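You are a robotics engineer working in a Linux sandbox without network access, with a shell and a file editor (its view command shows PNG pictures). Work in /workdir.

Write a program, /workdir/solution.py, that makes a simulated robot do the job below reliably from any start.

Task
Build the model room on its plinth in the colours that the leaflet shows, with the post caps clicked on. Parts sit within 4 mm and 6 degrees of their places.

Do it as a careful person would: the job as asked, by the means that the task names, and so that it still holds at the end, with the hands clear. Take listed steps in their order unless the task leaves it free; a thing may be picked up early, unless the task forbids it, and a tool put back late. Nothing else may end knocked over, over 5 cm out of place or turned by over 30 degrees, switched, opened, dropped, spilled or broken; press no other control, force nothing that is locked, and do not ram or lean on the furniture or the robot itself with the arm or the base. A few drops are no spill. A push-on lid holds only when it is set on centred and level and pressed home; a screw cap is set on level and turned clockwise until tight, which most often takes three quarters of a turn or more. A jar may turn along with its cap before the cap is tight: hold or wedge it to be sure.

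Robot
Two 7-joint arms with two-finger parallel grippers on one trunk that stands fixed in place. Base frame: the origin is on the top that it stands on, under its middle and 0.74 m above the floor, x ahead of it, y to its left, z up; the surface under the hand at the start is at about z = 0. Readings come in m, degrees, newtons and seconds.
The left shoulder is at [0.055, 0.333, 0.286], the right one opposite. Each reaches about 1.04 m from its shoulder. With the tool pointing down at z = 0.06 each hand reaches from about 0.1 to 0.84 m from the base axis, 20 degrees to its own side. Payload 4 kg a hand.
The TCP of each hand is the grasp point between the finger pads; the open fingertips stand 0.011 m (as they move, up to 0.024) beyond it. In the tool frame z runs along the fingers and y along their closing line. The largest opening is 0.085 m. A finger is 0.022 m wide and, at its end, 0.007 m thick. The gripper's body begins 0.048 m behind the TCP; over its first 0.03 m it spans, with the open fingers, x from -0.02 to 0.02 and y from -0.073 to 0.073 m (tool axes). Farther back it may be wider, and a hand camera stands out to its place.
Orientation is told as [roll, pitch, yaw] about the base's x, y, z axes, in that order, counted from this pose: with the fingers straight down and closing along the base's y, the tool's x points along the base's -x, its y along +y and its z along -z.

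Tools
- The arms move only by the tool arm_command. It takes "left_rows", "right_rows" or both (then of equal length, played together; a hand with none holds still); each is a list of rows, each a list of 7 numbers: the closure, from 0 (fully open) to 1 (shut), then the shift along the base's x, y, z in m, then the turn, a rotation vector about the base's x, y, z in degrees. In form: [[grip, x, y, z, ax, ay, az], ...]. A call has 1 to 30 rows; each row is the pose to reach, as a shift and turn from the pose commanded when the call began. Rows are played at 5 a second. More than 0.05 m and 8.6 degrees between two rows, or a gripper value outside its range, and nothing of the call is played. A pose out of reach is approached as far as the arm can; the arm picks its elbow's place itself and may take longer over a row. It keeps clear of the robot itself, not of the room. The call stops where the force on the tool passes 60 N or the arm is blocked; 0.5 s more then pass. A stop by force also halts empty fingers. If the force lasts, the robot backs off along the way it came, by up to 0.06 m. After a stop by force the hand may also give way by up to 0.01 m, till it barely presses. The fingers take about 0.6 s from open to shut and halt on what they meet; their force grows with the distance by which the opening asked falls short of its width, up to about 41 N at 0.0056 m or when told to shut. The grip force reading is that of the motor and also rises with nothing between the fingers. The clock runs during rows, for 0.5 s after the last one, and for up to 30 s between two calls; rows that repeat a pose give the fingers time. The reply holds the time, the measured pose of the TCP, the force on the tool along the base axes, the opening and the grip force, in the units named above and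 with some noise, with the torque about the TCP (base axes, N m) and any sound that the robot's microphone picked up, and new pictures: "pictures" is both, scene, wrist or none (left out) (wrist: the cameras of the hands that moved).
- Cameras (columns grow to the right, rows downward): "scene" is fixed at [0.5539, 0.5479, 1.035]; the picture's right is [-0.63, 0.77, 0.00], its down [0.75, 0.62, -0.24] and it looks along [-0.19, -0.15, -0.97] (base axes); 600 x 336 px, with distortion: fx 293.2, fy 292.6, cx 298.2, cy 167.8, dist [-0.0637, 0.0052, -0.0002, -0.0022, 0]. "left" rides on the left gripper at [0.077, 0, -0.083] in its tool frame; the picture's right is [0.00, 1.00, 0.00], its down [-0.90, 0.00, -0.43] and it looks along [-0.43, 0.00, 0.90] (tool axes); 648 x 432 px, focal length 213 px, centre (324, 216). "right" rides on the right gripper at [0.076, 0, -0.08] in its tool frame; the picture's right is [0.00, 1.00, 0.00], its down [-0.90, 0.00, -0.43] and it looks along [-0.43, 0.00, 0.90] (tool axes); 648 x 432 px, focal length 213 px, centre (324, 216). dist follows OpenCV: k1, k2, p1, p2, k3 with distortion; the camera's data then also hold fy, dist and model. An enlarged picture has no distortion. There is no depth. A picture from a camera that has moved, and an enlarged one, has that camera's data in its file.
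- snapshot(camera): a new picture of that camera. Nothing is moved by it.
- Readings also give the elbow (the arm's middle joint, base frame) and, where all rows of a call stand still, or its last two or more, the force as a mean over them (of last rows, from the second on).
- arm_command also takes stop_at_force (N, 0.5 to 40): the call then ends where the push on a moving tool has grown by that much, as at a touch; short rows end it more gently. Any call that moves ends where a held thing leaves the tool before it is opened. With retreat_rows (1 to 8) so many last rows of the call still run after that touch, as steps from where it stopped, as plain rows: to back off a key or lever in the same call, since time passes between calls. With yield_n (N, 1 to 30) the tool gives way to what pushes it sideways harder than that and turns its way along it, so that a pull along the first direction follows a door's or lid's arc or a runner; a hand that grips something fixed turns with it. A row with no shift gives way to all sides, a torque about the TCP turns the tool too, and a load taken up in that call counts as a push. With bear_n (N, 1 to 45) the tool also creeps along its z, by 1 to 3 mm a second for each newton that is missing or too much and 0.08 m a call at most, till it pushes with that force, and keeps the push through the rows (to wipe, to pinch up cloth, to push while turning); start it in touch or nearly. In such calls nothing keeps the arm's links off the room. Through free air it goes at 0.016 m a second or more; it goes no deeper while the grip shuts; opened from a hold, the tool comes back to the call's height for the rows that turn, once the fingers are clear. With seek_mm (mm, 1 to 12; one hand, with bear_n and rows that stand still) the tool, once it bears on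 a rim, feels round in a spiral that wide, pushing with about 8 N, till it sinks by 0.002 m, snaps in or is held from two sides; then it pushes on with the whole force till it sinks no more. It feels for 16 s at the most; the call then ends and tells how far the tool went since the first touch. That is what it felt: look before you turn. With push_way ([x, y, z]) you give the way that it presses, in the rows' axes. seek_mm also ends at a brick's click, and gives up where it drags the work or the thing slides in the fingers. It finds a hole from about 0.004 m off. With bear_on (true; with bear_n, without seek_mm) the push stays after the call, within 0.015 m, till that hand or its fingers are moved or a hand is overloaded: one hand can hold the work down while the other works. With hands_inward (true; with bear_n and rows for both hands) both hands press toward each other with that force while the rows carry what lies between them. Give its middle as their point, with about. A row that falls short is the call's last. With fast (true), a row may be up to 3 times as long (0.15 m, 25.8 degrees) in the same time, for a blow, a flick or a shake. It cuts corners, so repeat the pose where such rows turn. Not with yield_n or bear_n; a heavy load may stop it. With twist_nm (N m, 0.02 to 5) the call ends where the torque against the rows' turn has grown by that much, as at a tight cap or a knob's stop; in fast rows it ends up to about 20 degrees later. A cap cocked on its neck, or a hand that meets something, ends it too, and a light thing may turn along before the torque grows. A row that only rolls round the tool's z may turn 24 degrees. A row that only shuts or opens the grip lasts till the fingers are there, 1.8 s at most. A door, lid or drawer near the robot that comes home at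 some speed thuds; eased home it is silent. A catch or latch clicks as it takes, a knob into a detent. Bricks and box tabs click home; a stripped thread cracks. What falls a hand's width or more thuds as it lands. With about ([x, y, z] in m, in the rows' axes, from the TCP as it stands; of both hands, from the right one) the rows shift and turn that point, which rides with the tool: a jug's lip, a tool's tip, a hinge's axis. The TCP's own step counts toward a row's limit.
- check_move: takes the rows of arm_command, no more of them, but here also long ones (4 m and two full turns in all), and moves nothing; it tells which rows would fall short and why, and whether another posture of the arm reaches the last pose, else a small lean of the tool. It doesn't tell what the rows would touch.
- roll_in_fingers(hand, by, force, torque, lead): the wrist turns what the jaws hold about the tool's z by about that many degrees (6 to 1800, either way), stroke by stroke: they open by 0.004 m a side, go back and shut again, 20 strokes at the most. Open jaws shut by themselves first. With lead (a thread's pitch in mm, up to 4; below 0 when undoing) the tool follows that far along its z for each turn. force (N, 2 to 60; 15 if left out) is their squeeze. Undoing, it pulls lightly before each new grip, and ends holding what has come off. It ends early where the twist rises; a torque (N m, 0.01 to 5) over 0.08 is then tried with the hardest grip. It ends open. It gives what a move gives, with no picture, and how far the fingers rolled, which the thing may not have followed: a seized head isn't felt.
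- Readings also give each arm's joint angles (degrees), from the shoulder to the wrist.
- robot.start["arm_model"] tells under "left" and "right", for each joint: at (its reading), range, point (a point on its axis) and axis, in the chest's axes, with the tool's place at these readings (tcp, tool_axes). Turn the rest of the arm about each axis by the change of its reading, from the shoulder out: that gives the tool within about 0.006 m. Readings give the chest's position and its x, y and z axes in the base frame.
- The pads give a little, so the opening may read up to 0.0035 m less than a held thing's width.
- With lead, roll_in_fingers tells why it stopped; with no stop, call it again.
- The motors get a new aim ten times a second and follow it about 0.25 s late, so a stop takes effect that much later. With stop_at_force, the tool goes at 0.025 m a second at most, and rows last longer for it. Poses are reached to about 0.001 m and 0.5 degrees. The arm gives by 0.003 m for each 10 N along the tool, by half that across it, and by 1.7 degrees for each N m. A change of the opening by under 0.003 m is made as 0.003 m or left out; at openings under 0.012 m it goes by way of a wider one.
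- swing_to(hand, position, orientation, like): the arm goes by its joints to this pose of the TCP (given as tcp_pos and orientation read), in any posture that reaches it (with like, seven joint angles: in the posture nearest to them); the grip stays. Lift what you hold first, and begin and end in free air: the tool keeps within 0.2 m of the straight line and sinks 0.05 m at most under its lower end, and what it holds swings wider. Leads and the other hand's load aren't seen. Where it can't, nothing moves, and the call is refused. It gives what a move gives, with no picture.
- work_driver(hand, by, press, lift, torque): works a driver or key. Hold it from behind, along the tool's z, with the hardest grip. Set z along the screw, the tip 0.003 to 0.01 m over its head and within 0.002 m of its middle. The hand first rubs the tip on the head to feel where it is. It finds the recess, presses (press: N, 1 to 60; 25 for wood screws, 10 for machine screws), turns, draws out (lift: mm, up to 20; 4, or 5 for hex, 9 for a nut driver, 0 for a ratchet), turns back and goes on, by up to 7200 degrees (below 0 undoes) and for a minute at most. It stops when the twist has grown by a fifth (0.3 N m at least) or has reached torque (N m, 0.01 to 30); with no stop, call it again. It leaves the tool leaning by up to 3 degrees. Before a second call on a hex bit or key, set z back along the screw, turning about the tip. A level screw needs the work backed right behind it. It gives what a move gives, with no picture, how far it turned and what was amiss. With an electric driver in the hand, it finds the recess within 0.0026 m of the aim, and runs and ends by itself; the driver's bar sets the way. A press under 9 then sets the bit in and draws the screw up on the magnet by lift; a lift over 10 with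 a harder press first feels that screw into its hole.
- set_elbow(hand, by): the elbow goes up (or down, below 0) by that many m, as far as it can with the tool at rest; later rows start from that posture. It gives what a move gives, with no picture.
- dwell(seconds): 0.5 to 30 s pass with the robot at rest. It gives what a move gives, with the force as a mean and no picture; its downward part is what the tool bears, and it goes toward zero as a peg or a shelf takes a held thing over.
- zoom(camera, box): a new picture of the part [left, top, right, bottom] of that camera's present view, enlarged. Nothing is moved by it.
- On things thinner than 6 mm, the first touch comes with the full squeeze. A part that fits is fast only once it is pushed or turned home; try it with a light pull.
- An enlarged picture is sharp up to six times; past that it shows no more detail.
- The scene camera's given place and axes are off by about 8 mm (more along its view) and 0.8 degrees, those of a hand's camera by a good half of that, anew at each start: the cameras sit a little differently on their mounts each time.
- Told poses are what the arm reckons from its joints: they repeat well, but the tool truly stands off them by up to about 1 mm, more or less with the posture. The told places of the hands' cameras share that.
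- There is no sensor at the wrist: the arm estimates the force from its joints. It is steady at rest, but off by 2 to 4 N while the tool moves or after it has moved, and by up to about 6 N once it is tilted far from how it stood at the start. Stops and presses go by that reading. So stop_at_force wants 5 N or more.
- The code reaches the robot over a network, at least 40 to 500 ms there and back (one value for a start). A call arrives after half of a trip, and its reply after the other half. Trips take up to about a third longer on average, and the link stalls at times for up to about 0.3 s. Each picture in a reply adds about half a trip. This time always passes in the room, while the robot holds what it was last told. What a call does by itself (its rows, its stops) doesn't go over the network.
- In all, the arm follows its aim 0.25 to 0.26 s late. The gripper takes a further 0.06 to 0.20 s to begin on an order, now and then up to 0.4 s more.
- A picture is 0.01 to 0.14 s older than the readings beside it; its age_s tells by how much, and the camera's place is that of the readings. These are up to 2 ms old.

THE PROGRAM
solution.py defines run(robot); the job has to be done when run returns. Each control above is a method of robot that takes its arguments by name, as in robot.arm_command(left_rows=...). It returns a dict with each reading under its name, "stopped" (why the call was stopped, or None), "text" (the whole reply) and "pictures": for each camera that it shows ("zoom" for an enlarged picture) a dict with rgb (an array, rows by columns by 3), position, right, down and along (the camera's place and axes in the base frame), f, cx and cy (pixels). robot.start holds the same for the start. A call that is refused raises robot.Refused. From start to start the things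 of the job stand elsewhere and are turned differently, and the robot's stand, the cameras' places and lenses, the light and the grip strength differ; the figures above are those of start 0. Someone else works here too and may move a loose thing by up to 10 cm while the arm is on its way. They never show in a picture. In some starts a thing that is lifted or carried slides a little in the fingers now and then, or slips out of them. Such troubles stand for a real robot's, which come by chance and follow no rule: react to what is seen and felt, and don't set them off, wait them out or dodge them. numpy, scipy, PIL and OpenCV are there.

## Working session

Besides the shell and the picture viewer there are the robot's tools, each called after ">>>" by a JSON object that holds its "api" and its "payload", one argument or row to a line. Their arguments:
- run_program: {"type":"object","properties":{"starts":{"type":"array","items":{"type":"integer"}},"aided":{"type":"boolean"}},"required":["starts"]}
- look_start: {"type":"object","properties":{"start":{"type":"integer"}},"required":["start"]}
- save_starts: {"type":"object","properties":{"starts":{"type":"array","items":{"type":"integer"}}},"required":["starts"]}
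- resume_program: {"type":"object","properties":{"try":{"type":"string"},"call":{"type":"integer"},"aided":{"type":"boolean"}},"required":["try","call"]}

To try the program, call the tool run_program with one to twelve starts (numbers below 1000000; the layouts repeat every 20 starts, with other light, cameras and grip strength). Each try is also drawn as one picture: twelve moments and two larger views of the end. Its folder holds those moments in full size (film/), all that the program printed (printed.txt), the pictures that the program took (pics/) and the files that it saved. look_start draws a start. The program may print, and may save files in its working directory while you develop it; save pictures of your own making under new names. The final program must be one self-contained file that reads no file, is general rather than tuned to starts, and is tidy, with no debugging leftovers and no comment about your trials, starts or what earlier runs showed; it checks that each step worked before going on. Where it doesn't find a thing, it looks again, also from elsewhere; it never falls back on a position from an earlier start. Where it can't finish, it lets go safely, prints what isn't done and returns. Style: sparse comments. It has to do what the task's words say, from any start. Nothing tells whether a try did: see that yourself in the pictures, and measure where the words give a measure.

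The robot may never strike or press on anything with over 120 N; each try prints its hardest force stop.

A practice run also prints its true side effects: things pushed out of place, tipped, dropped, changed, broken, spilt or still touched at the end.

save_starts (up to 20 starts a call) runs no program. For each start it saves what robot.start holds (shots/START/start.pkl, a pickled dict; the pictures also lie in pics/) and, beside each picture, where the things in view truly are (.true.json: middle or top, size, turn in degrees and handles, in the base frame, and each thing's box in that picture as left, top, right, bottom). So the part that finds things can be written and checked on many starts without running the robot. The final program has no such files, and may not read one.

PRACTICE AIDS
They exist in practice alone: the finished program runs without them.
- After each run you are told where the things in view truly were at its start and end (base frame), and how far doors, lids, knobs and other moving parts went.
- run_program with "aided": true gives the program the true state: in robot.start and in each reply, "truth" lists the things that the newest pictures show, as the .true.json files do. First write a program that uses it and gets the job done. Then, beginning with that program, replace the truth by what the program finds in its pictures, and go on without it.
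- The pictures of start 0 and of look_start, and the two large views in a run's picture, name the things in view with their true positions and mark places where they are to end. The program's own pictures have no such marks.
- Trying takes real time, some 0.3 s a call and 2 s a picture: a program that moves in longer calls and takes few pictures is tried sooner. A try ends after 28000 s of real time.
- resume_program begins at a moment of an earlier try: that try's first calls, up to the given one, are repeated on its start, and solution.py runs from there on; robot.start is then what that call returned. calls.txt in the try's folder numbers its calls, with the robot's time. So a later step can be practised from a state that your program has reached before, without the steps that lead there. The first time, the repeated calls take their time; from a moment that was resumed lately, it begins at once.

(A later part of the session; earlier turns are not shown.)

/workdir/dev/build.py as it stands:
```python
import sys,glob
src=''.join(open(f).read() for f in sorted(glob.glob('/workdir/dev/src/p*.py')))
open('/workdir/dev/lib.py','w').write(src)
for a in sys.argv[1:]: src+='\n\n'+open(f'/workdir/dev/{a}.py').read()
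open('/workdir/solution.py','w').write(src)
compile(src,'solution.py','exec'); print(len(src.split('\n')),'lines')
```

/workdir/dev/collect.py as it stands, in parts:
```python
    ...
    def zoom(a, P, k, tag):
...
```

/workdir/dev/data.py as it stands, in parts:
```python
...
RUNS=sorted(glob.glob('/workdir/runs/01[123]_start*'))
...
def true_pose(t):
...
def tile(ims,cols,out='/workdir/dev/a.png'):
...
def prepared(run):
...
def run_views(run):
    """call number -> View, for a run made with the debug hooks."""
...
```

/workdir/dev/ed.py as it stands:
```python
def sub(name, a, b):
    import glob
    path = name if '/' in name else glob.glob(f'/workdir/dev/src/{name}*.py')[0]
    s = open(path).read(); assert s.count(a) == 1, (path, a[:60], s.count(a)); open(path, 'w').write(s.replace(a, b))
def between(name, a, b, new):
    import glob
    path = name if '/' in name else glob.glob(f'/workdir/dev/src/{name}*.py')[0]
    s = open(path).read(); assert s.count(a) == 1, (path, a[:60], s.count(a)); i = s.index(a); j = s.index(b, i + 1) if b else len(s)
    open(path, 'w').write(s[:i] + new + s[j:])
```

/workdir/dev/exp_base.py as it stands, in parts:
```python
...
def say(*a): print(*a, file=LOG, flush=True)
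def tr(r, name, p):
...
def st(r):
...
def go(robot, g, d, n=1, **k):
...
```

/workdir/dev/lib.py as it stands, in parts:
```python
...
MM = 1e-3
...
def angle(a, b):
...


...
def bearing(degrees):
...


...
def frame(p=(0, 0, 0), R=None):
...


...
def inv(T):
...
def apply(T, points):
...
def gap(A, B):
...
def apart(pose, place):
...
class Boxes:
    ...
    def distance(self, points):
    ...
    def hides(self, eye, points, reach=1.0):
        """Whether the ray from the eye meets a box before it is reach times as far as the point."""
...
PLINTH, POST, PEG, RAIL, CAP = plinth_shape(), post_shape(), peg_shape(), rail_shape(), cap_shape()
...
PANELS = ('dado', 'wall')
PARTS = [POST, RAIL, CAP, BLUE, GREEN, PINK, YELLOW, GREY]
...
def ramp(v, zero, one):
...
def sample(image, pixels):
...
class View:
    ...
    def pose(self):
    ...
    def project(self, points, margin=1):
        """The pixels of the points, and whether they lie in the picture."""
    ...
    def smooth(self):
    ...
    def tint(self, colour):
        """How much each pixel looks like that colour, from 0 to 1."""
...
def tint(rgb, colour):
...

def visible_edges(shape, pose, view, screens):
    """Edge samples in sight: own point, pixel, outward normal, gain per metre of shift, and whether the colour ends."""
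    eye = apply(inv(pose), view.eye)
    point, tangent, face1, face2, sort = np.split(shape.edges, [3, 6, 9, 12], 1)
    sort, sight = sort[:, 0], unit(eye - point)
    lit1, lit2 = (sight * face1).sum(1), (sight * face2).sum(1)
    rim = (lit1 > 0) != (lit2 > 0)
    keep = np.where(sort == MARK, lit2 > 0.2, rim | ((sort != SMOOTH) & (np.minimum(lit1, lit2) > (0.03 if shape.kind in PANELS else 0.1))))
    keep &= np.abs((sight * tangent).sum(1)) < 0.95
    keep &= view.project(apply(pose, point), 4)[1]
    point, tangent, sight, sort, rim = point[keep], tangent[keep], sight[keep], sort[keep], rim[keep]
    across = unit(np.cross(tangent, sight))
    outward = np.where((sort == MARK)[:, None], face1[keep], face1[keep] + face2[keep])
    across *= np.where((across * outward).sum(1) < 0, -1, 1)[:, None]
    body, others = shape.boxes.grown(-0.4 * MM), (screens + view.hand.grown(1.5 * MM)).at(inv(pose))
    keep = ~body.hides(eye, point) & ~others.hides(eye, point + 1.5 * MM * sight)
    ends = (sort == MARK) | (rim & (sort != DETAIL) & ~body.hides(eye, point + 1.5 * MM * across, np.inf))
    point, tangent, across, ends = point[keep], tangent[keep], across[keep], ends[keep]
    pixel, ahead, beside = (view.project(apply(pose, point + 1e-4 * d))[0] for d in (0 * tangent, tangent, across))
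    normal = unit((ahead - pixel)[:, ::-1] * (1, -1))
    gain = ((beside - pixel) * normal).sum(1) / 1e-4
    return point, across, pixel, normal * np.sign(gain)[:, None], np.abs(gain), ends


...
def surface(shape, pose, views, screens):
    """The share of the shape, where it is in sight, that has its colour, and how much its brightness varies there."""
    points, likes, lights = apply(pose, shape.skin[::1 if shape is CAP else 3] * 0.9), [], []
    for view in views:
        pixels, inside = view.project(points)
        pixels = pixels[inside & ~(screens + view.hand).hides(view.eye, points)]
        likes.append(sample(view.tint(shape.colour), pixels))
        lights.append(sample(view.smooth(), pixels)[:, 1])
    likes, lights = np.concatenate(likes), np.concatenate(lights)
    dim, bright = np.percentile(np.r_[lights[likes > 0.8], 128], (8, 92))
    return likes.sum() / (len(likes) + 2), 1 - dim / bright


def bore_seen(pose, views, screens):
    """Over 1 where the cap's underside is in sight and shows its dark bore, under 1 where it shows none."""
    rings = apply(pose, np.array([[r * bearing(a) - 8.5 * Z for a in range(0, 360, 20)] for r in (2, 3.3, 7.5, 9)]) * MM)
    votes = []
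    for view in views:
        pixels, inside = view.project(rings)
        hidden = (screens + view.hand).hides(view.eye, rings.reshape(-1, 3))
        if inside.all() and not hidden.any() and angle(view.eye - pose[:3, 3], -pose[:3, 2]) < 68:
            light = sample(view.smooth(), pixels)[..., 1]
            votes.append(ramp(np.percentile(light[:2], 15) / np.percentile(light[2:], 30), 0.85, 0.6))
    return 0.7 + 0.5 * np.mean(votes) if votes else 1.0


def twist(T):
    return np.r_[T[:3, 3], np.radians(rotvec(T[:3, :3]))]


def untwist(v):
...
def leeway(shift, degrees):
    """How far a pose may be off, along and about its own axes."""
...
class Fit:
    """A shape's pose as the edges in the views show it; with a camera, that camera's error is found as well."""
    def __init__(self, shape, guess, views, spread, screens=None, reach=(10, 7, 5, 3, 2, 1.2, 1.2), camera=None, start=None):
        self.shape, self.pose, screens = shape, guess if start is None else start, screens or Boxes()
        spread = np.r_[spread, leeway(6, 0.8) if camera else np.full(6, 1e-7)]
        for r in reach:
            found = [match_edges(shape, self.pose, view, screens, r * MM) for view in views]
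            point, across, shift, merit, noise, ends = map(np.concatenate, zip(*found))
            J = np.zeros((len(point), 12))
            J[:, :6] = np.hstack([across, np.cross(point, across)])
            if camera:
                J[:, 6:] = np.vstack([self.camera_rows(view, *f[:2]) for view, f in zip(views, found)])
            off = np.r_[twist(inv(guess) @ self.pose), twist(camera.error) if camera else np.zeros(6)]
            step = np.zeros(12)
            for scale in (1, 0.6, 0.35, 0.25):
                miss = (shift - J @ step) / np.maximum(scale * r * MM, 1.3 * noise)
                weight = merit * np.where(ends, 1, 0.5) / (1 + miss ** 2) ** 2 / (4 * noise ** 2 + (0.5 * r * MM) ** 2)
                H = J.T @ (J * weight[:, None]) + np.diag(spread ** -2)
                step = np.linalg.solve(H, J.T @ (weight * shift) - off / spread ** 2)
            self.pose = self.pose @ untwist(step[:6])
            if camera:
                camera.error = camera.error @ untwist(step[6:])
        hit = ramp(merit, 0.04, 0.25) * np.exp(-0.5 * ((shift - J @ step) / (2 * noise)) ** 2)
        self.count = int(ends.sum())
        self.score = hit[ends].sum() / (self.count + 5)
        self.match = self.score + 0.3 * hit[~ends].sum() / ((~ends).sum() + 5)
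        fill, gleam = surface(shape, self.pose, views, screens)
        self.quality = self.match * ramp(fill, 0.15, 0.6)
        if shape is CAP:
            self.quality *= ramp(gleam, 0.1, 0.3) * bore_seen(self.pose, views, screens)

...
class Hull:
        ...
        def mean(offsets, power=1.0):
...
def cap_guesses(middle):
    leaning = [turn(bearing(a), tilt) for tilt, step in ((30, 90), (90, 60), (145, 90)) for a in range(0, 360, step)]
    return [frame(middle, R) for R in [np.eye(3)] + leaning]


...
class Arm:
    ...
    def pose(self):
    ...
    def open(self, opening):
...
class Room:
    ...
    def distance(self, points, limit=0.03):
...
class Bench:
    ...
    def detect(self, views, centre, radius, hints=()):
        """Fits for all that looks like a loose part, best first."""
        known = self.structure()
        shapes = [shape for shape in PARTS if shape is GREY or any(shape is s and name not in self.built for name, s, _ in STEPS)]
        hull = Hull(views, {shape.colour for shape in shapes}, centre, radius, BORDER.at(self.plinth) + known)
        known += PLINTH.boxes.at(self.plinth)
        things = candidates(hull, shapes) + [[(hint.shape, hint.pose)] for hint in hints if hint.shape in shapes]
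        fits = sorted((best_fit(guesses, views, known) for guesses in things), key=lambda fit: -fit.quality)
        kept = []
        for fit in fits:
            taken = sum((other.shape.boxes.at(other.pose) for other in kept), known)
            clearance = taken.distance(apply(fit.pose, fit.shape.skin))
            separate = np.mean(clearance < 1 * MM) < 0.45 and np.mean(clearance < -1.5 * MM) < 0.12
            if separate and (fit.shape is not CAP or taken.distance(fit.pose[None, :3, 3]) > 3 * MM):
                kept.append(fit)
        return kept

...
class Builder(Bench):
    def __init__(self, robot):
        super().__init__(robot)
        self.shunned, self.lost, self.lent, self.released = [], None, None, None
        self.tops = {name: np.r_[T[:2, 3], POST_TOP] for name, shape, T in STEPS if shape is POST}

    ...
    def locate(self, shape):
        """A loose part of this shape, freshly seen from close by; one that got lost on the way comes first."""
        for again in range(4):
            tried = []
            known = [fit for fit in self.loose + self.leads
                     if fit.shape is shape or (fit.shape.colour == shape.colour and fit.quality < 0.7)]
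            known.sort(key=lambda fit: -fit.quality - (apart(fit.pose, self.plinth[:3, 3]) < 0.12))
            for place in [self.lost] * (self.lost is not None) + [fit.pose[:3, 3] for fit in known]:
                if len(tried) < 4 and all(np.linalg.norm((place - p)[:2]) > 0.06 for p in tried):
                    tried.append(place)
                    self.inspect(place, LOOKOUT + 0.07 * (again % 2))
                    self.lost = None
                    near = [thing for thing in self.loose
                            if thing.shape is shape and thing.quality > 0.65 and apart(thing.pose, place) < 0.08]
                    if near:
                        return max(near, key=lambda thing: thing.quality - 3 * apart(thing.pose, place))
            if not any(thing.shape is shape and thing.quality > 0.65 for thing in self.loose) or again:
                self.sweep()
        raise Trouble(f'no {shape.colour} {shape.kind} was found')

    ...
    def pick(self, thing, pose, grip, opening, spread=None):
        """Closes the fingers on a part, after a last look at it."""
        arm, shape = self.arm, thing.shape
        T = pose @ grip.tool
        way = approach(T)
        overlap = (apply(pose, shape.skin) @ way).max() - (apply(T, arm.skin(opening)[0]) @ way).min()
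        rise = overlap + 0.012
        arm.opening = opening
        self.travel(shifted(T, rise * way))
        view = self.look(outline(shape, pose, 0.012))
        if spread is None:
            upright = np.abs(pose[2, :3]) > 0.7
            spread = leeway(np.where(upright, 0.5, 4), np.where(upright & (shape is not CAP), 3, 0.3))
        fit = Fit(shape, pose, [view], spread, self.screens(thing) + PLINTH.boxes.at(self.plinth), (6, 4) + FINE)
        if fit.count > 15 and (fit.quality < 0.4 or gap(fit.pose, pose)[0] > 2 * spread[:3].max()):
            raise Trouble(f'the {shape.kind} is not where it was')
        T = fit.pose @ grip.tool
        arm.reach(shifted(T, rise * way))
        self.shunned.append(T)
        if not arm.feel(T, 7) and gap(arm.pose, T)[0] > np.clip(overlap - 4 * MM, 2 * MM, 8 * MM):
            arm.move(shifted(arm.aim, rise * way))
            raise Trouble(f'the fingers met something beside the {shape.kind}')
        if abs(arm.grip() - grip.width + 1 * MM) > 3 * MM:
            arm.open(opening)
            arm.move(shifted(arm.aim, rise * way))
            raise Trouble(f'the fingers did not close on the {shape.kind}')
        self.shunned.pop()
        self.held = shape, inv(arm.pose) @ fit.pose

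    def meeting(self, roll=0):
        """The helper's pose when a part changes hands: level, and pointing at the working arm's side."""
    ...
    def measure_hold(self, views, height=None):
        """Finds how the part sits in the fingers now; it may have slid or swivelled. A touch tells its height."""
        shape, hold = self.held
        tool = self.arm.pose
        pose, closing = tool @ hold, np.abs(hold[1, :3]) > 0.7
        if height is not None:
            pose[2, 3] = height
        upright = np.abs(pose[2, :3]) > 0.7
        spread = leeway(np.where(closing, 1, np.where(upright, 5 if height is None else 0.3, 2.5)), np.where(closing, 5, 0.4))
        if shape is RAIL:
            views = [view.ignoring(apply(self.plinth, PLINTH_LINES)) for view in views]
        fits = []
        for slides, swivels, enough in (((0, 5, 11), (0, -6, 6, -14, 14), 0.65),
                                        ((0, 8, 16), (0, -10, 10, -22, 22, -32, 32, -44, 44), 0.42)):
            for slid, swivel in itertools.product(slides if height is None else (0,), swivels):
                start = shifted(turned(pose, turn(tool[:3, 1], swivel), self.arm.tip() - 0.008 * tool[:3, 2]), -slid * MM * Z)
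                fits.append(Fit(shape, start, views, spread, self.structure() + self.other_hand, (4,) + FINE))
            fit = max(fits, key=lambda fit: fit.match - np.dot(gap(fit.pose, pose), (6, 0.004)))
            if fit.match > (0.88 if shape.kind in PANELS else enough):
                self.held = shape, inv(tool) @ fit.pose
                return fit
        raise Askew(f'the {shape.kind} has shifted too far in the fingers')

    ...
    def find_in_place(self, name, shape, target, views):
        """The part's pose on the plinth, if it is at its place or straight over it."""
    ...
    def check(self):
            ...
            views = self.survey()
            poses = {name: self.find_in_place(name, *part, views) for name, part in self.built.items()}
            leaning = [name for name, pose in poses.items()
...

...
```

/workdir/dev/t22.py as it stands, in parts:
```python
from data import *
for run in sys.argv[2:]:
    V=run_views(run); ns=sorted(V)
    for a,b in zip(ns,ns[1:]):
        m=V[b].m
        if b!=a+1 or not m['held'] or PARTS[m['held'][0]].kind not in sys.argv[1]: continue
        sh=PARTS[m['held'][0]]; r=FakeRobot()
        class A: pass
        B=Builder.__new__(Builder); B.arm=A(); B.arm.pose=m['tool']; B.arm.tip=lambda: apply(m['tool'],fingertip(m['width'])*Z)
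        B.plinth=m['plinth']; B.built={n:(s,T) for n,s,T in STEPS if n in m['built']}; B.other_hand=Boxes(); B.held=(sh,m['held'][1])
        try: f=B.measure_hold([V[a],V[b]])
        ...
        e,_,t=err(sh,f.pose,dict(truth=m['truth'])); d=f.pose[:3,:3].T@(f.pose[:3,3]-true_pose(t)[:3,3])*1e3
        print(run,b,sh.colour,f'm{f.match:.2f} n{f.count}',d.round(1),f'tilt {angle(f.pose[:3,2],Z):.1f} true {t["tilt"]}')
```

View /workdir/dev/a.png

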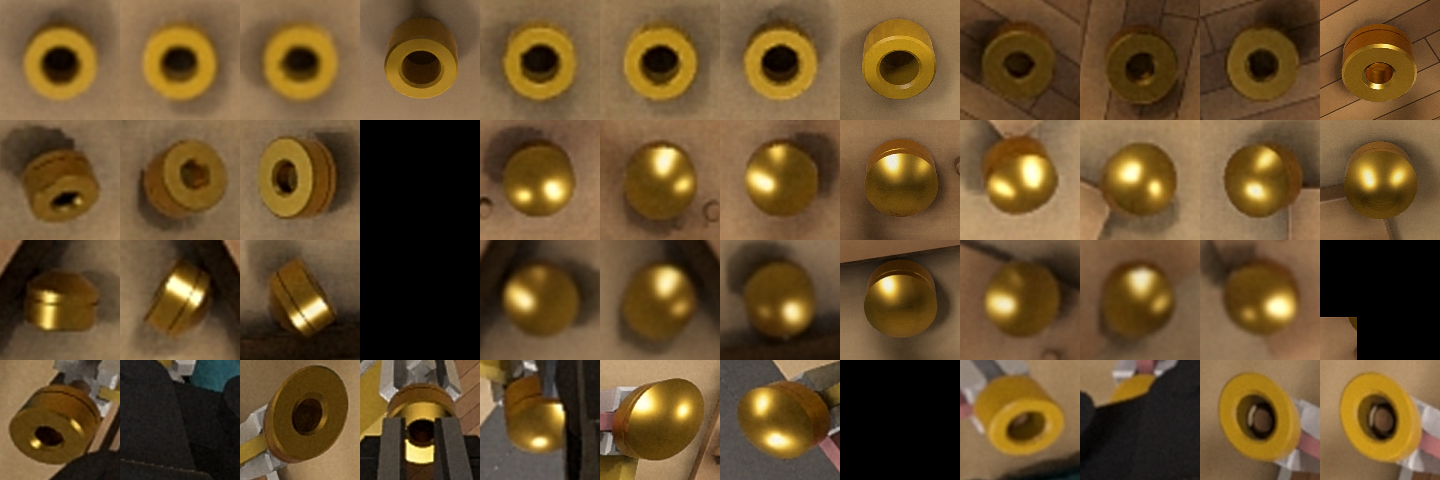

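```bash
cd /workdir/dev && cat > t26.py <<'E'
from data import *
np.set_printoptions(precision=2,suppress=True,linewidth=200)
for run,n,p,tag in [('022_start19',551,(230.5,-254.9,8),'collar'),('022_start16',574,(230,-255,8),'collar'),('022_start16',465,(303,353,31),'180'),('022_start16',411,(366,479,10),'144'),('022_start16',411,(338,556,17),'0'),('022_start16',503,(469,506,12),'26'),('022_start16',563,(241,607,12),'90'),('022_start19',475,(240,546,9),'0'),('022_start19',512,(361,520,17),'0'),('022_start16',485,(268,262,165),'180'),('022_start16',435,(411,265,158),'0')]:
    V=run_views(run); vs=[V[k] for k in sorted(V) if k<=n][-3:]
    fs=[Fit(CAP,T,vs,leeway(8,15)) for T in cap_guesses(np.array(p)*MM)]
    fs.sort(key=lambda f:-f.quality)
    up=max((f for f in fs if f.pose[2,2]>.9),key=lambda f:f.quality)
    print(tag,[(round(f.quality,2),round(angle(f.pose[:3,2],Z)),round(f.pose[2,3]*1e3)) for f in fs[:3]],'upright',round(up.quality,2))
    if len(sys.argv)>1:
      f=fs[0]
      for v in vs:
        s=np.sign((v.eye-f.pose[:3,3])@f.pose[:3,2])
        rings=apply(f.pose,np.array([[r*bearing(a)+(-8.5 if s<0 else 7.5)*Z for a in range(0,360,20)] for r in (2,3.3,5.2,7.5,9)])*MM)
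        L=sample(v.smooth(),v.project(rings)[0])[...,1]
        print('    ',s,round(angle(v.eye-f.pose[:3,3],s*f.pose[:3,2])),np.median(L,1).round(),np.percentile(L[:2],15).round(),np.percentile(L[3:],30).round())
E
python3 - <<'E'
from ed import *
sub('p3', "for tilt, step in ((30, 90), (90, 60), (145, 90))", "for tilt, step in ((30, 90), (90, 60), (145, 90), (180, 360))")
E
python3 build.py; python3 t26.py v | sed 's/np.float64//g'
```

```text
1953 lines
collar [((1.21), 178, 5), ((1.08), 142, 6), ((1.07), 155, 7)] upright 1.04
     -1.0 17 [  7.   9.  39. 128. 146.] 5.0 129.0
     -1.0 14 [ 22.  23.  53. 128. 144.] 13.0 132.0
     -1.0 14 [ 17.  22.  56. 129. 143.] 11.0 131.0
collar [((1.25), 177, 6), ((1.08), 145, 6), ((1.06), 3, 9)] upright 1.06
     -1.0 12 [ 16.  16.  42. 132. 146.] 9.0 133.0
     -1.0 14 [ 13.  15.  43. 128. 144.] 8.0 130.0
     -1.0 17 [  7.  10.  37. 132. 149.] 5.0 133.0
180 [((1.23), 177, 31), ((1.09), 155, 32), ((1.06), 138, 33)] upright 1.01
     -1.0 19 [20. 28. 55. 63. 61.] 16.0 61.0
     -1.0 19 [19. 21. 46. 55. 56.] 16.0 55.0
     -1.0 11 [12. 18. 61. 85. 85.] 11.0 81.0
144 [((1.38), 143, 10), ((1.15), 39, 13), ((0.94), 28, 13)] upright 0.87
     -1.0 54 [27. 44. 68. 84. 85.] 13.0 83.0
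     -1.0 33 [39. 43. 67. 89. 90.] 33.0 88.0
     -1.0 38 [ 29.  38.  88. 131. 130.] 16.0 128.0
0 [((1.13), 2, 16), ((1.13), 0, 16), ((0.95), 27, 17)] upright 1.13
     1.0 17 [100. 112. 110.  93.  79.] 77.0 69.0
     1.0 14 [71. 77. 78. 73. 70.] 63.0 66.0
     1.0 14 [85. 79. 75. 73. 73.] 68.0 69.0
26 [((1.05), 26, 11), ((0.99), 16, 10), ((0.96), 38, 10)] upright 0.99
     1.0 40 [ 95. 108. 112.  96. 106.] 77.0 84.0
     1.0 17 [121. 142. 125.  91.  82.] 95.0 71.0
     1.0 27 [176. 133. 115.  88.  81.] 109.0 77.0
90 [((1.07), 89, 12), ((1.05), 88, 11), ((0.77), 95, 13)] upright 0.61
     1.0 77 [38. 38. 38. 39. 39.] 31.0 26.0
     -1.0 85 [66. 65. 68. 70. 68.] 58.0 63.0
     -1.0 85 [56. 59. 63. 69. 67.] 54.0 64.0
0 [((0.97), 1, 8), ((0.95), 9, 8), ((0.92), 11, 8)] upright 0.97
     1.0 16 [72. 69. 72. 74. 76.] 65.0 69.0
     1.0 14 [71. 75. 77. 75. 76.] 65.0 73.0
     1.0 15 [85. 81. 80. 70. 67.] 66.0 65.0
0 [((1.06), 1, 15), ((1.02), 8, 15), ((0.99), 9, 15)] upright 1.06
     1.0 5 [70. 72. 69. 70. 72.] 59.0 66.0
     1.0 25 [62. 67. 67. 64. 64.] 53.0 62.0
     1.0 23 [84. 87. 82. 67. 68.] 61.0 63.0
180 [((1.3), 179, 165), ((1.1), 167, 165), ((1.07), 0, 169)] upright 1.07
     -1.0 49 [ 5. 20. 61. 69. 70.] 4.0 68.0
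     -1.0 54 [17. 19. 21. 22. 21.] 12.0 19.0
     -1.0 20 [13. 17. 47. 58. 58.] 11.0 57.0
0 [((1.07), 1, 158), ((1.06), 2, 158), ((1.06), 2, 158)] upright 1.07
     1.0 54 [154. 112.  97.  97.  90.] 91.0 76.0
     1.0 30 [93. 94. 98. 88. 83.] 70.0 69.0
     1.0 39 [104. 109. 126. 106.  93.] 88.0 81.0
```

```bash
cd /workdir/dev && python3 - <<'E'
from ed import *
between('p3', 'def bore_seen(', 'def twist(', '''def cap_faces(pose, views, screens):
    """Over 1 where the underside shows a cap's narrow bore; under 1 where it does not, or where the top shows a hole."""
    votes = []
    for view in views:
        side = np.sign((view.eye - pose[:3, 3]) @ pose[:3, 2])
        rings = [[r * bearing(a) + 8 * side * Z for a in range(0, 360, 20)] for r in (2, 3.3, 5.2, 7.5, 9)]
        rings = apply(pose, np.array(rings) * MM)
        pixels, inside = view.project(rings)
        hidden = (screens + view.hand).hides(view.eye, rings.reshape(-1, 3))
        if inside.all() and not hidden.any() and angle(view.eye - pose[:3, 3], side * pose[:3, 2]) < 68:
            light = sample(view.smooth(), pixels)[..., 1] + 1
            middle, lip = np.percentile(light[:2], 15) / np.percentile(light[3:], 30), np.median(light[2]) / np.median(light[3:])
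            votes.append(1 - 0.5 * ramp(middle, 0.6, 0.35) if side > 0 else
                         (0.7 + 0.5 * ramp(middle, 0.85, 0.6)) * (1 - 0.65 * ramp(lip, 0.6, 0.45)))
    return np.mean(votes) if votes else 1.0


''')
sub('p3', 'bore_seen(self.pose', 'cap_faces(self.pose')
sub('p6', '''            if separate and (fit.shape is not CAP or taken.distance(fit.pose[None, :3, 3]) > 3 * MM):''',
'''            twin = fit.shape.kind in PANELS and any(other.shape is fit.shape and gap(other.pose, fit.pose)[0] < 0.1 for other in kept)
            if separate and not twin and (fit.shape is not CAP or taken.distance(fit.pose[None, :3, 3]) > 3 * MM):''')
sub('p7', '''            known.sort(key=lambda fit: -fit.quality - (apart(fit.pose, self.plinth[:3, 3]) < 0.12))
''', '''            known.sort(key=lambda fit: np.interp(apart(fit.pose, self.plinth[:3, 3]), (0.1, 0.14, 0.38, 0.6), (-1, 0, 0, 0.8)) - fit.quality)
''')
# dilation
sub('p3', '''            J = np.zeros((len(point), 12))
            J[:, :6] = np.hstack([across, np.cross(point, across)])
            if camera:
                J[:, 6:] =''', '''            J = np.c_[across, np.cross(point, across), np.zeros((len(point), 6)), ends]
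            if camera:
                J[:, 6:12] =''')
sub('p3', "spread = np.r_[spread, leeway(6, 0.8) if camera else np.full(6, 1e-7)]", "spread = np.r_[spread, leeway(6, 0.8) if camera else np.full(6, 1e-7), BLUR]")
sub('p3', '''if camera else np.zeros(6)]
            step = np.zeros(12)''', '''if camera else np.zeros(6), 0]
            step = np.zeros(13)''')
sub('p3', "untwist(step[6:])", "untwist(step[6:12])")
sub('p3', '''def visible_edges(''', '''BLUR = 0.2 * MM  # how much larger or smaller than it is a part may look


def visible_edges(''')
E
python3 build.py; python3 t26.py | sed 's/np.float64//g'
python3 - <<'E'
s=open('t22.py').read()
s=s.replace("    V=run_views(run); ns=sorted(V)\n","    V=run_views(run); ns=sorted(V); last=-99\n").replace("        sh=PARTS[m['held'][0]];","        if not V[ns[ns.index(a)-1]].m['held'] or last<0: first=m['held'][1]\n        last=b\n        sh=PARTS[m['held'][0]];").replace("B.held=(sh,m['held'][1])","B.held=(sh,m['held'][1]); B.grasped=first")
s=s.replace("        print(run,b,sh.colour","        if len(sys.argv)<5 or abs(d[0])>1.4 or abs(d[2])>3.5 or abs(angle(f.pose[:3,2],Z)-min(t['tilt'],180-t['tilt']))>1.8: print(run,b,sh.colour")
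s=s.replace("        if len(sys","        D.append(np.r_[d,angle(f.pose[:3,2],Z)-min(t['tilt'],180-t['tilt']),f.match])\n        if len(sys").replace("for run in","D=[]\nfor run in")
s+="print(len(D),'rms',np.sqrt(np.mean(np.square(D),0)).round(2),'mean',np.mean(D,0).round(2),'minmatch',np.min(D,0)[-1].round(2))\n"
open('t22.py','w').write(s)
E
python3 t22.py dado,wall 021_start18 018_start4 022_start19 022_start1 022_start2 022_start11 022_start16
```

```text
1960 lines
collar [((1.1), 143, 7), ((0.98), 144, 6), ((0.96), 143, 6)] upright 0.53
collar [((1.05), 145, 7), ((0.98), 143, 6), ((0.94), 146, 6)] upright 0.53
180 [((1.25), 176, 31), ((1.11), 157, 32), ((1.07), 137, 33)] upright 0.69
144 [((1.39), 144, 10), ((0.93), 26, 13), ((0.93), 28, 13)] upright 0.93
0 [((1.13), 3, 16), ((1.13), 0, 16), ((0.97), 28, 17)] upright 1.13
26 [((1.09), 26, 11), ((0.99), 17, 10), ((0.95), 37, 11)] upright 0.99
90 [((1.07), 89, 12), ((1.06), 89, 12), ((0.79), 96, 14)] upright 0.62
0 [((0.98), 2, 8), ((0.93), 10, 8), ((0.9), 13, 8)] upright 0.98
0 [((1.06), 1, 15), ((1.03), 9, 16), ((1.0), 11, 16)] upright 1.06
180 [((1.34), 179, 165), ((1.11), 167, 165), ((1.07), 134, 165)] upright 0.55
0 [((1.09), 1, 158), ((1.08), 1, 158), ((1.07), 2, 158)] upright 1.09
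022_start19 147 blue m1.12 n86 [ 1.6 -0.4 -4.2] tilt 0.2 true 0
022_start19 155 blue m1.16 n110 [ 3.  -0.5 -6.1] tilt 3.8 true 2
022_start19 158 blue m1.15 n108 [  4.8  -0.5 -12.5] tilt 0.8 true 2
022_start19 167 blue m1.15 n116 [  4.5  -0.9 -11.6] tilt 2.9 true 2
022_start19 170 blue m1.17 n112 [  4.9  -0.6 -10.4] tilt 0.4 true 1
022_start19 179 blue m1.14 n104 [ 4.8 -0.4 -9.2] tilt 7.2 true 5
022_start19 182 blue m1.14 n119 [ 5.3 -0.3 -9.2] tilt 0.6 true 2
022_start19 210 blue m1.08 n76 [ 1.3 -0.8 -9.7] tilt 1.5 true 1
022_start19 213 blue m1.10 n80 [ 1.2 -0.3 -6.8] tilt 0.2 true 0
022_start19 411 pink m1.06 n76 [ 1.1 -0.1 -6.5] tilt 0.5 true 0
022_start19 449 yellow m1.07 n76 [-0.1  0.  -3.7] tilt 0.2 true 0
022_start1 368 pink m1.11 n94 [ 0.6 -0.  -4. ] tilt 0.1 true 0
022_start11 134 blue m1.08 n56 [ 0.6  0.6 -3.9] tilt 0.2 true 0
022_start11 137 blue m1.11 n54 [ 0.4  0.7 -4.8] tilt 0.2 true 0
67 rms [1.49 0.54 3.83 0.55 1.1 ] mean [ 0.52 -0.18 -2.25  0.25  1.1 ] minmatch 0.93
```

```bash
cd /workdir/dev && python3 - <<'E'
from ed import *
sub('p7', '''        shape, hold = self.held
        tool = self.arm.pose
        pose, closing = tool @ hold, np.abs(hold[1, :3]) > 0.7
''', '''        shape, tool = self.held[0], self.arm.pose
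        pose, closing = tool @ self.grasped, np.abs(self.grasped[1, :3]) > 0.7
''')
sub('p7', "np.where(upright, 5 if height is None else 0.3, 2.5))", "np.where(upright, 3 if height is None else 0.3, 1))")
sub('p7', "(((0, 5, 11), (0, -6, 6, -14, 14), 0.65),", "(((0, -4, 5, 11), (0, -6, 6, -14, 14), 0.65),")
sub('p7', "        self.held = shape, inv(arm.pose) @ fit.pose\n\n    def meeting", "        self.grasped = inv(arm.pose) @ fit.pose\n        self.held = shape, self.grasped\n\n    def meeting")
sub('p7', "self.shunned, self.lost, self.lent, self.released = [], None, None, None", "self.shunned, self.grasped, self.lost, self.lent, self.released = [], None, None, None, None")
E
python3 build.py; python3 t22.py dado,wall 021_start18 018_start4 022_start19 022_start1 022_start2 022_start11 022_start16
cat > t27.py <<'E'
from data import *
out=[]
def med(pose,views):
    pts=apply(pose,CAP.skin*.9); L=[]
    for v in views:
        px,ins=v.project(pts); px=px[ins&~v.hand.hides(v.eye,pts)]
        l=sample(v.smooth(),px)[:,1][sample(v.tint('gold'),px)>.8]
        L.append(l)
    return np.percentile(np.concatenate(L),(20,35,50)).round()
for r in RUNS:
    d=prepared(r); near=[v for v in d['views'] if v.tag=='near']; wide=[v for v in d['views'] if v.tag=='wide']
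    print(d['name'],[(tuple(map(int,med(true_pose(t),near))),int(med(true_pose(t),wide)[2])) for t in d['truth'] if t['name']=='post cap'])
for run,n,p in [('022_start19',551,(230.5,-254.9,8)),('022_start16',574,(230,-255,8))]:
    V=run_views(run); print('collar',med(frame(np.array(p)*MM),[V[k] for k in sorted(V) if k<=n][-3:]))
E
python3 t27.py
```

```text
1960 lines
021_start18 144 blue m1.09 n78 [ 0.7  0.5 -4.9] tilt 0.4 true 0
018_start4 281 green m1.05 n104 [ 2.  -1.6 -1.6] tilt 4.5 true 1
018_start4 284 green m1.07 n108 [  0.5  -1.4 -11.5] tilt 0.5 true 0
022_start19 210 blue m1.07 n76 [  1.3  -0.8 -10.2] tilt 1.8 true 1
022_start19 213 blue m1.06 n78 [ 0.7 -0.2 -4.5] tilt 0.2 true 0
022_start1 368 pink m1.10 n94 [ 0.5 -0.1 -4. ] tilt 0.1 true 0
022_start11 134 blue m1.09 n44 [-0.1  0.7 -4.3] tilt 2.5 true 0
022_start11 318 pink m1.10 n96 [-0.6  0.7 -3.5] tilt 0.5 true 0
67 rms [0.59 0.52 2.39 0.65 1.1 ] mean [ 0.11 -0.17 -0.73  0.33  1.09] minmatch 0.95Traceback (most recent call last):
  File "/workdir/dev/t27.py", line 12, in <module>
    print(d['name'],[(tuple(map(int,med(true_pose(t),near))),int(med(true_pose(t),wide)[2])) for t in d['truth'] if t['name']=='post cap'])
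                                    ~~~^^^^^^^^^^^^^^^^^^^
  File "/workdir/dev/t27.py", line 9, in med
    return np.percentile(np.concatenate(L),(20,35,50)).round()
           ~~~~~~~~~~~~~^^^^^^^^^^^^^^^^^^^^^^^^^^^^^^
    return _quantile_unchecked(
        a, q, axis, out, overwrite_input, method, keepdims, weights)
    return _ureduce(a,
                    func=_quantile_ureduce_func,
    ...<5 lines>...
                    overwrite_input=overwrite_input,
                    method=method)
    r = func(a, **kwargs)
    result = _quantile(arr,
                       quantiles=q,
    ...<2 lines>...
                       out=out,
                       weights=wgt)
    slices_having_nans = np.isnan(arr[-1, ...])
                                  ~~~^^^^^^^^^
IndexError: index -1 is out of bounds for axis 0 with size 0
```

```bash
cd /workdir/dev && sed -i 's/np.percentile(np.concatenate(L),/np.percentile(np.concatenate(L+[[0]]),/' t27.py && python3 t27.py
```

```text
1 [((0, 0, 0), 74), ((0, 0, 0), 70), ((62, 67, 69), 99)]
200 [((69, 74, 81), 83), ((58, 63, 68), 70), ((67, 75, 81), 76)]
202 [((66, 71, 79), 81), ((69, 73, 78), 80), ((63, 67, 76), 81)]
205 [((69, 73, 78), 77), ((70, 74, 78), 77), ((69, 73, 78), 78)]
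206 [((67, 71, 76), 74), ((65, 69, 76), 75), ((67, 72, 78), 74)]
208 [((66, 71, 78), 85), ((70, 74, 80), 82), ((67, 70, 76), 82)]
209 [((68, 72, 81), 74), ((56, 67, 71), 74), ((70, 74, 78), 77)]
210 [((68, 74, 79), 78), ((68, 73, 78), 77), ((70, 75, 81), 77)]
211 [((58, 61, 64), 62), ((68, 73, 77), 77), ((70, 73, 78), 79)]
212 [((69, 73, 77), 75), ((71, 76, 79), 78), ((55, 61, 66), 65)]
213 [((70, 75, 81), 84), ((65, 71, 84), 76), ((72, 76, 81), 80)]
214 [((67, 72, 76), 76), ((55, 66, 68), 63), ((68, 71, 75), 78)]
215 [((70, 75, 82), 82), ((73, 77, 82), 81), ((66, 70, 78), 79)]
201 [((0, 0, 0), 71), ((0, 0, 0), 71), ((45, 47, 56), 59)]
216 [((66, 73, 84), 81), ((70, 77, 82), 82), ((71, 81, 96), 99)]
218 [((55, 62, 66), 68), ((71, 81, 93), 98), ((69, 74, 81), 84)]
219 [((69, 73, 78), 77), ((63, 68, 72), 71), ((67, 72, 78), 79)]
collar [ 70. 100. 125.]
collar [ 66. 104. 129.]
```

```bash
cd /workdir/dev && python3 - <<'E'
from ed import *
between('p3', 'def cap_faces(', 'def twist(', '''def cap_faces(pose, views, screens):
    """Over 1 where the underside shows the bore; under 1 where it does not, or where the top shows a hole."""
    votes = []
    for view in views:
        side = np.sign((view.eye - pose[:3, 3]) @ pose[:3, 2])
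        rings = apply(pose, np.array([[r * bearing(a) + 8 * side * Z for a in range(0, 360, 20)] for r in (2, 3.3, 7.5, 9)]) * MM)
        pixels, inside = view.project(rings)
        hidden = (screens + view.hand).hides(view.eye, rings.reshape(-1, 3))
        if inside.all() and not hidden.any() and angle(view.eye - pose[:3, 3], side * pose[:3, 2]) < 68:
            light = sample(view.smooth(), pixels)[..., 1] + 1
            middle = np.percentile(light[:2], 15) / np.percentile(light[2:], 30)
            votes.append(1 - 0.5 * ramp(middle, 0.6, 0.35) if side > 0 else 0.7 + 0.5 * ramp(middle, 0.85, 0.6))
    return np.mean(votes) if votes else 1.0


''')
sub('p3', '''that has its colour, and how much its brightness varies there."""''', '''that has its colour, and how much it looks like metal there."""''')
sub('p3', '''    dim, bright = np.percentile(np.r_[lights[likes > 0.8], 128], (8, 92))
    return likes.sum() / (len(likes) + 2), 1 - dim / bright''', '''    dim, usual, bright = np.percentile(np.r_[lights[likes > 0.8], 128], (8, 50, 92))
    return likes.sum() / (len(likes) + 2), ramp(1 - dim / bright, 0.1, 0.3) * (0.5 + 0.5 * ramp(usual, 122, 104))''')
sub('p3', "fill, gleam = surface", "fill, metal = surface")
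sub('p3', "self.quality *= ramp(gleam, 0.1, 0.3) * cap_faces", "self.quality *= metal * cap_faces")
between('p7', '''            poses = {name: self.find_in_place''', '''            leaning =''', '''            poses = {name: self.find_in_place(name, shape, target, views) if shape.kind in ('wall', 'cap') else target
                     for name, (shape, target) in self.built.items()}
''')
E
python3 build.py; python3 t26.py | sed 's/np.float64//g'; cat exp_base.py; awk -F'[][]' '$2>=448 && $2<=459' ../runs/022_start16/moves.txt | cut -c1-100; sed -n 448,461p ../runs/022_start16/calls.txt | cut -c1-100
```

```text
1959 lines
collar [((0.61), 178, 5), ((0.57), 162, 7), ((0.55), 143, 7)] upright 0.26
collar [((0.64), 177, 6), ((0.55), 145, 7), ((0.53), 153, 6)] upright 0.27
180 [((1.25), 176, 31), ((1.11), 157, 32), ((1.07), 137, 33)] upright 0.69
144 [((1.39), 144, 10), ((0.93), 26, 13), ((0.93), 28, 13)] upright 0.93
0 [((1.13), 3, 16), ((1.13), 0, 16), ((0.97), 28, 17)] upright 1.13
26 [((1.09), 26, 11), ((0.99), 17, 10), ((0.95), 37, 11)] upright 0.99
90 [((1.07), 89, 12), ((1.06), 89, 12), ((0.79), 96, 14)] upright 0.62
0 [((0.98), 2, 8), ((0.93), 10, 8), ((0.9), 13, 8)] upright 0.98
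0 [((1.06), 1, 15), ((1.03), 9, 16), ((1.0), 11, 16)] upright 1.06
180 [((1.34), 179, 165), ((1.11), 167, 165), ((1.07), 134, 165)] upright 0.55
0 [((1.09), 1, 158), ((1.08), 1, 158), ((1.07), 2, 158)] upright 1.09
import numpy as np
LOG = open('log.txt', 'w')
def say(*a): print(*a, file=LOG, flush=True)
def tr(r, name, p):
    ts = [t for t in r.get('truth', []) if t['name'] == name]
    if not ts: return name + ' none'
    t = min(ts, key=lambda t: np.linalg.norm(np.array(t['centre'])[:2] - np.array(p)[:2]))
    return f"{name[-6:]} {np.round(np.array(t['centre']) * 1e3).astype(int).tolist()} y{t['yaw']:.0f} t{t['tilt']}"
def st(r):
    return (f"t{r['time']:.1f} tcp{np.round(np.array(r['left_tcp_pos']) * 1e3, 1).tolist()} o{r['left_orientation']} F{r['left_wrist_force']} T{r['left_wrist_torque']} w{r['left_grip_width']} stop={r['stopped']}")
def extra(r):
    return {a: b for a, b in r.items() if not a.startswith(('left', 'right', 'chest')) and a not in ('time', 'text', 'pictures', 'truth', 'stopped')}
def go(robot, g, d, n=1, **k):
    k.setdefault('pictures', 'none')
    d = np.array(d, float) * 1e-3
    return robot.arm_command(left_rows=[[g, *map(float, d * (i + 1) / n), 0, 0, 0] for i in range(n)], **k)
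[449] arm l  (355.1,492.6,58.6) F (0.2,1.3,2.2) w 0.032  
[451] arm l  (356.2,492.8,58.6) F (-0.2,1.4,2.3) w 0.032  
[452] arm l stop=7 (355.2,485.5,31.7) F (-0.5,0.7,1.2) w 0.032  
[453] arm l  (355.4,485.5,31.6) F (-0.4,0.7,2.5) w 0.0236  
[454] arm l  (355.1,485.8,59.5) F (-0.8,-0.1,0.4) w 0.0236  
[455] arm l  (284.7,393.9,71.2) F (-0.4,0.9,2.7) w 0.0236  
[456] set l hand=left by=0.05518018485276699 (284.7,394.1,71.7) F (0.0,1.2,2.0) w 0.0236  
[457] arm l stop=7 (284.7,393.7,51.4) F (1.0,1.1,1.5) w 0.0236  
[458] arm l  (284.7,393.8,51.4) F (1.0,1.0,1.6) w 0.0324  
[459] arm l  (284.8,394.4,97.2) F (0.5,0.9,2.1) w 0.0324  
448 808.7 s zoom
449 820.7 s arm_command
450 820.8 s zoom
451 821.7 s arm_command
452 823.7 s arm_command
453 824.8 s arm_command
454 826.0 s arm_command
455 831.0 s arm_command
456 832.8 s set_elbow
457 834.4 s arm_command
458 835.3 s arm_command
459 836.5 s arm_command
460 839.9 s arm_command
461 839.9 s zoom
```

```bash
cd /workdir && cat dev/exp_base.py > solution.py && cat >> solution.py <<'E'
def run(robot):
    def look(tag):
        r = robot.zoom(camera='left', box=[216, 200, 432, 344]); say(tag, tr(r, 'post cap', (.3, .37)))
    say(st(robot.start)); look('held')
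    for w in (.027, .031, .036):
        r = go(robot, 1 - w / .085, (0, 0, 0), 3); say(st(r)); look(w)
    r = go(robot, 1 - w / .085, (0, 0, 45), 3); say(st(r)); look('up')
E
```

```text
(no output)
```

>>> {"api": "resume_program", "payload": {
  "try": "022_start16",
  "call": 457,
  "aided": true
}}

```text
start 16: the program ran to its end; ended at 840 s after 9 calls; force stops 0; side effects: none; picture: runs/023_start16/film.png
truly, at the start (base frame, m): model plinth middle [0.29, 0.358, 0.011], turned -177.0 degrees; grooved post middle [0.28, 0.536, 0.085], turned 90.0 degrees; grooved post middle [0.28, 0.59, 0.085], turned 90.0 degrees; grooved post middle [0.28, 0.644, 0.085], turned 90.0 degrees; green dado panel middle [0.396, 0.062, 0.029], turned 86.0 degrees; blue dado panel middle [0.44, 0.059, 0.029], turned 86.0 degrees; dado rail middle [0.395, 0.59, 0.015], turned 90.0 degrees; dado rail middle [0.48, 0.616, 0.006], turned 97.0 degrees; yellow window wall middle [0.265, 0.07, 0.042], turned 86.0 degrees; pink clock wall middle [0.353, 0.065, 0.042], turned 86.0 degrees; post cap middle [0.366, 0.479, 0.01], turned 9.0 degrees; post cap middle [0.338, 0.556, 0.017], turned 94.0 degrees; post cap middle [0.47, 0.506, 0.013], turned 4.0 degrees; post rack middle [0.355, 0.59, 0.014], turned 90.0 degrees; grey window wall middle [0.309, 0.068, 0.042], turned 86.0 degrees; wall panel rack middle [0.353, 0.065, 0.01], turned 86.0 degrees
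truly, at the end (base frame, m): model plinth middle [0.337, 0.336, 0.011], turned -179.0 degrees; grooved post middle [0.411, 0.265, 0.08], turned 91.0 degrees; grooved post middle [0.407, 0.409, 0.08], turned 2.0 degrees; grooved post middle [0.267, 0.262, 0.08], turned 1.0 degrees; green dado panel middle [0.339, 0.263, 0.043], turned -179.0 degrees; blue dado panel middle [0.41, 0.337, 0.043], turned 91.0 degrees; dado rail middle [0.409, 0.338, 0.071], turned -88.0 degrees; dado rail middle [0.339, 0.264, 0.071], turned -179.0 degrees; yellow window wall middle [0.338, 0.263, 0.112], turned -178.0 degrees; pink clock wall middle [0.409, 0.337, 0.112], turned -89.0 degrees; post cap middle [0.302, 0.353, 0.031], turned 116.0 degrees; post cap middle [0.411, 0.265, 0.157], turned 96.0 degrees; post cap middle [0.469, 0.506, 0.012], turned 5.0 degrees; post rack middle [0.358, 0.595, 0.014], turned 87.0 degrees; grey window wall middle [0.308, 0.068, 0.042], turned 86.0 degrees; teal t-shirt middle [0.067, 0.151, 0.032], its own corners (two of the hem, then the upper outer ends) [[0.146, 0.155, 0.001], [0.074, 0.147, 0.001], [0.018, 0.249, 0.001], [0.122, 0.074, 0.001]], the middle of its top edge [-0.017, 0.173, 0.005], 20% lying open
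```

```bash
cd /workdir && cat runs/023_start16/log.txt | cut -c1-150; ls runs/023_start16/pics | tail -12 | tr '\n' ' '; cd dev; python3 - <<'E'
from data import *
fs=sorted(glob.glob('/workdir/runs/023_start16/pics/*zoom*.png'))[-5:]
tile([cv2.resize(cv2.imread(f),(432,288)) for f in fs],3)
E
```

```text
t834.4 tcp[284.7, 393.6, 51.3] o[0.0, -54.2, -59.9] F[1.0, 1.1, 1.5] T[0.01, 0.24, -0.19] w0.0236 stop=None
held st cap [295, 375, 38] y-99 t60
t835.9 tcp[284.7, 393.7, 51.4] o[0.0, -54.1, -60.0] F[1.0, 1.2, 1.8] T[0.02, 0.24, -0.21] w0.0272 stop=None
0.027 st cap [302, 353, 31] y116 t180
t837.2 tcp[284.7, 393.7, 51.4] o[0.0, -54.1, -60.0] F[1.0, 1.2, 1.6] T[0.01, 0.24, -0.21] w0.0311 stop=None
0.031 st cap [302, 353, 31] y116 t180
t838.7 tcp[284.7, 393.7, 51.3] o[0.0, -54.1, -60.0] F[1.1, 1.2, 1.7] T[0.0, 0.23, -0.22] w0.0364 stop=None
0.036 st cap [302, 353, 31] y116 t180
t840.0 tcp[284.7, 393.8, 97.0] o[0.0, -54.0, -60.0] F[-0.2, 1.5, 0.9] T[-0.1, -0.03, -0.24] w0.0364 stop=None
up st cap [302, 353, 31] y116 t180
506_zoom.json 506_zoom.png 508_zoom.json 508_zoom.png 510_zoom.json 510_zoom.png 512_zoom.json 512_zoom.png 514_zoom.json 514_zoom.png 
```

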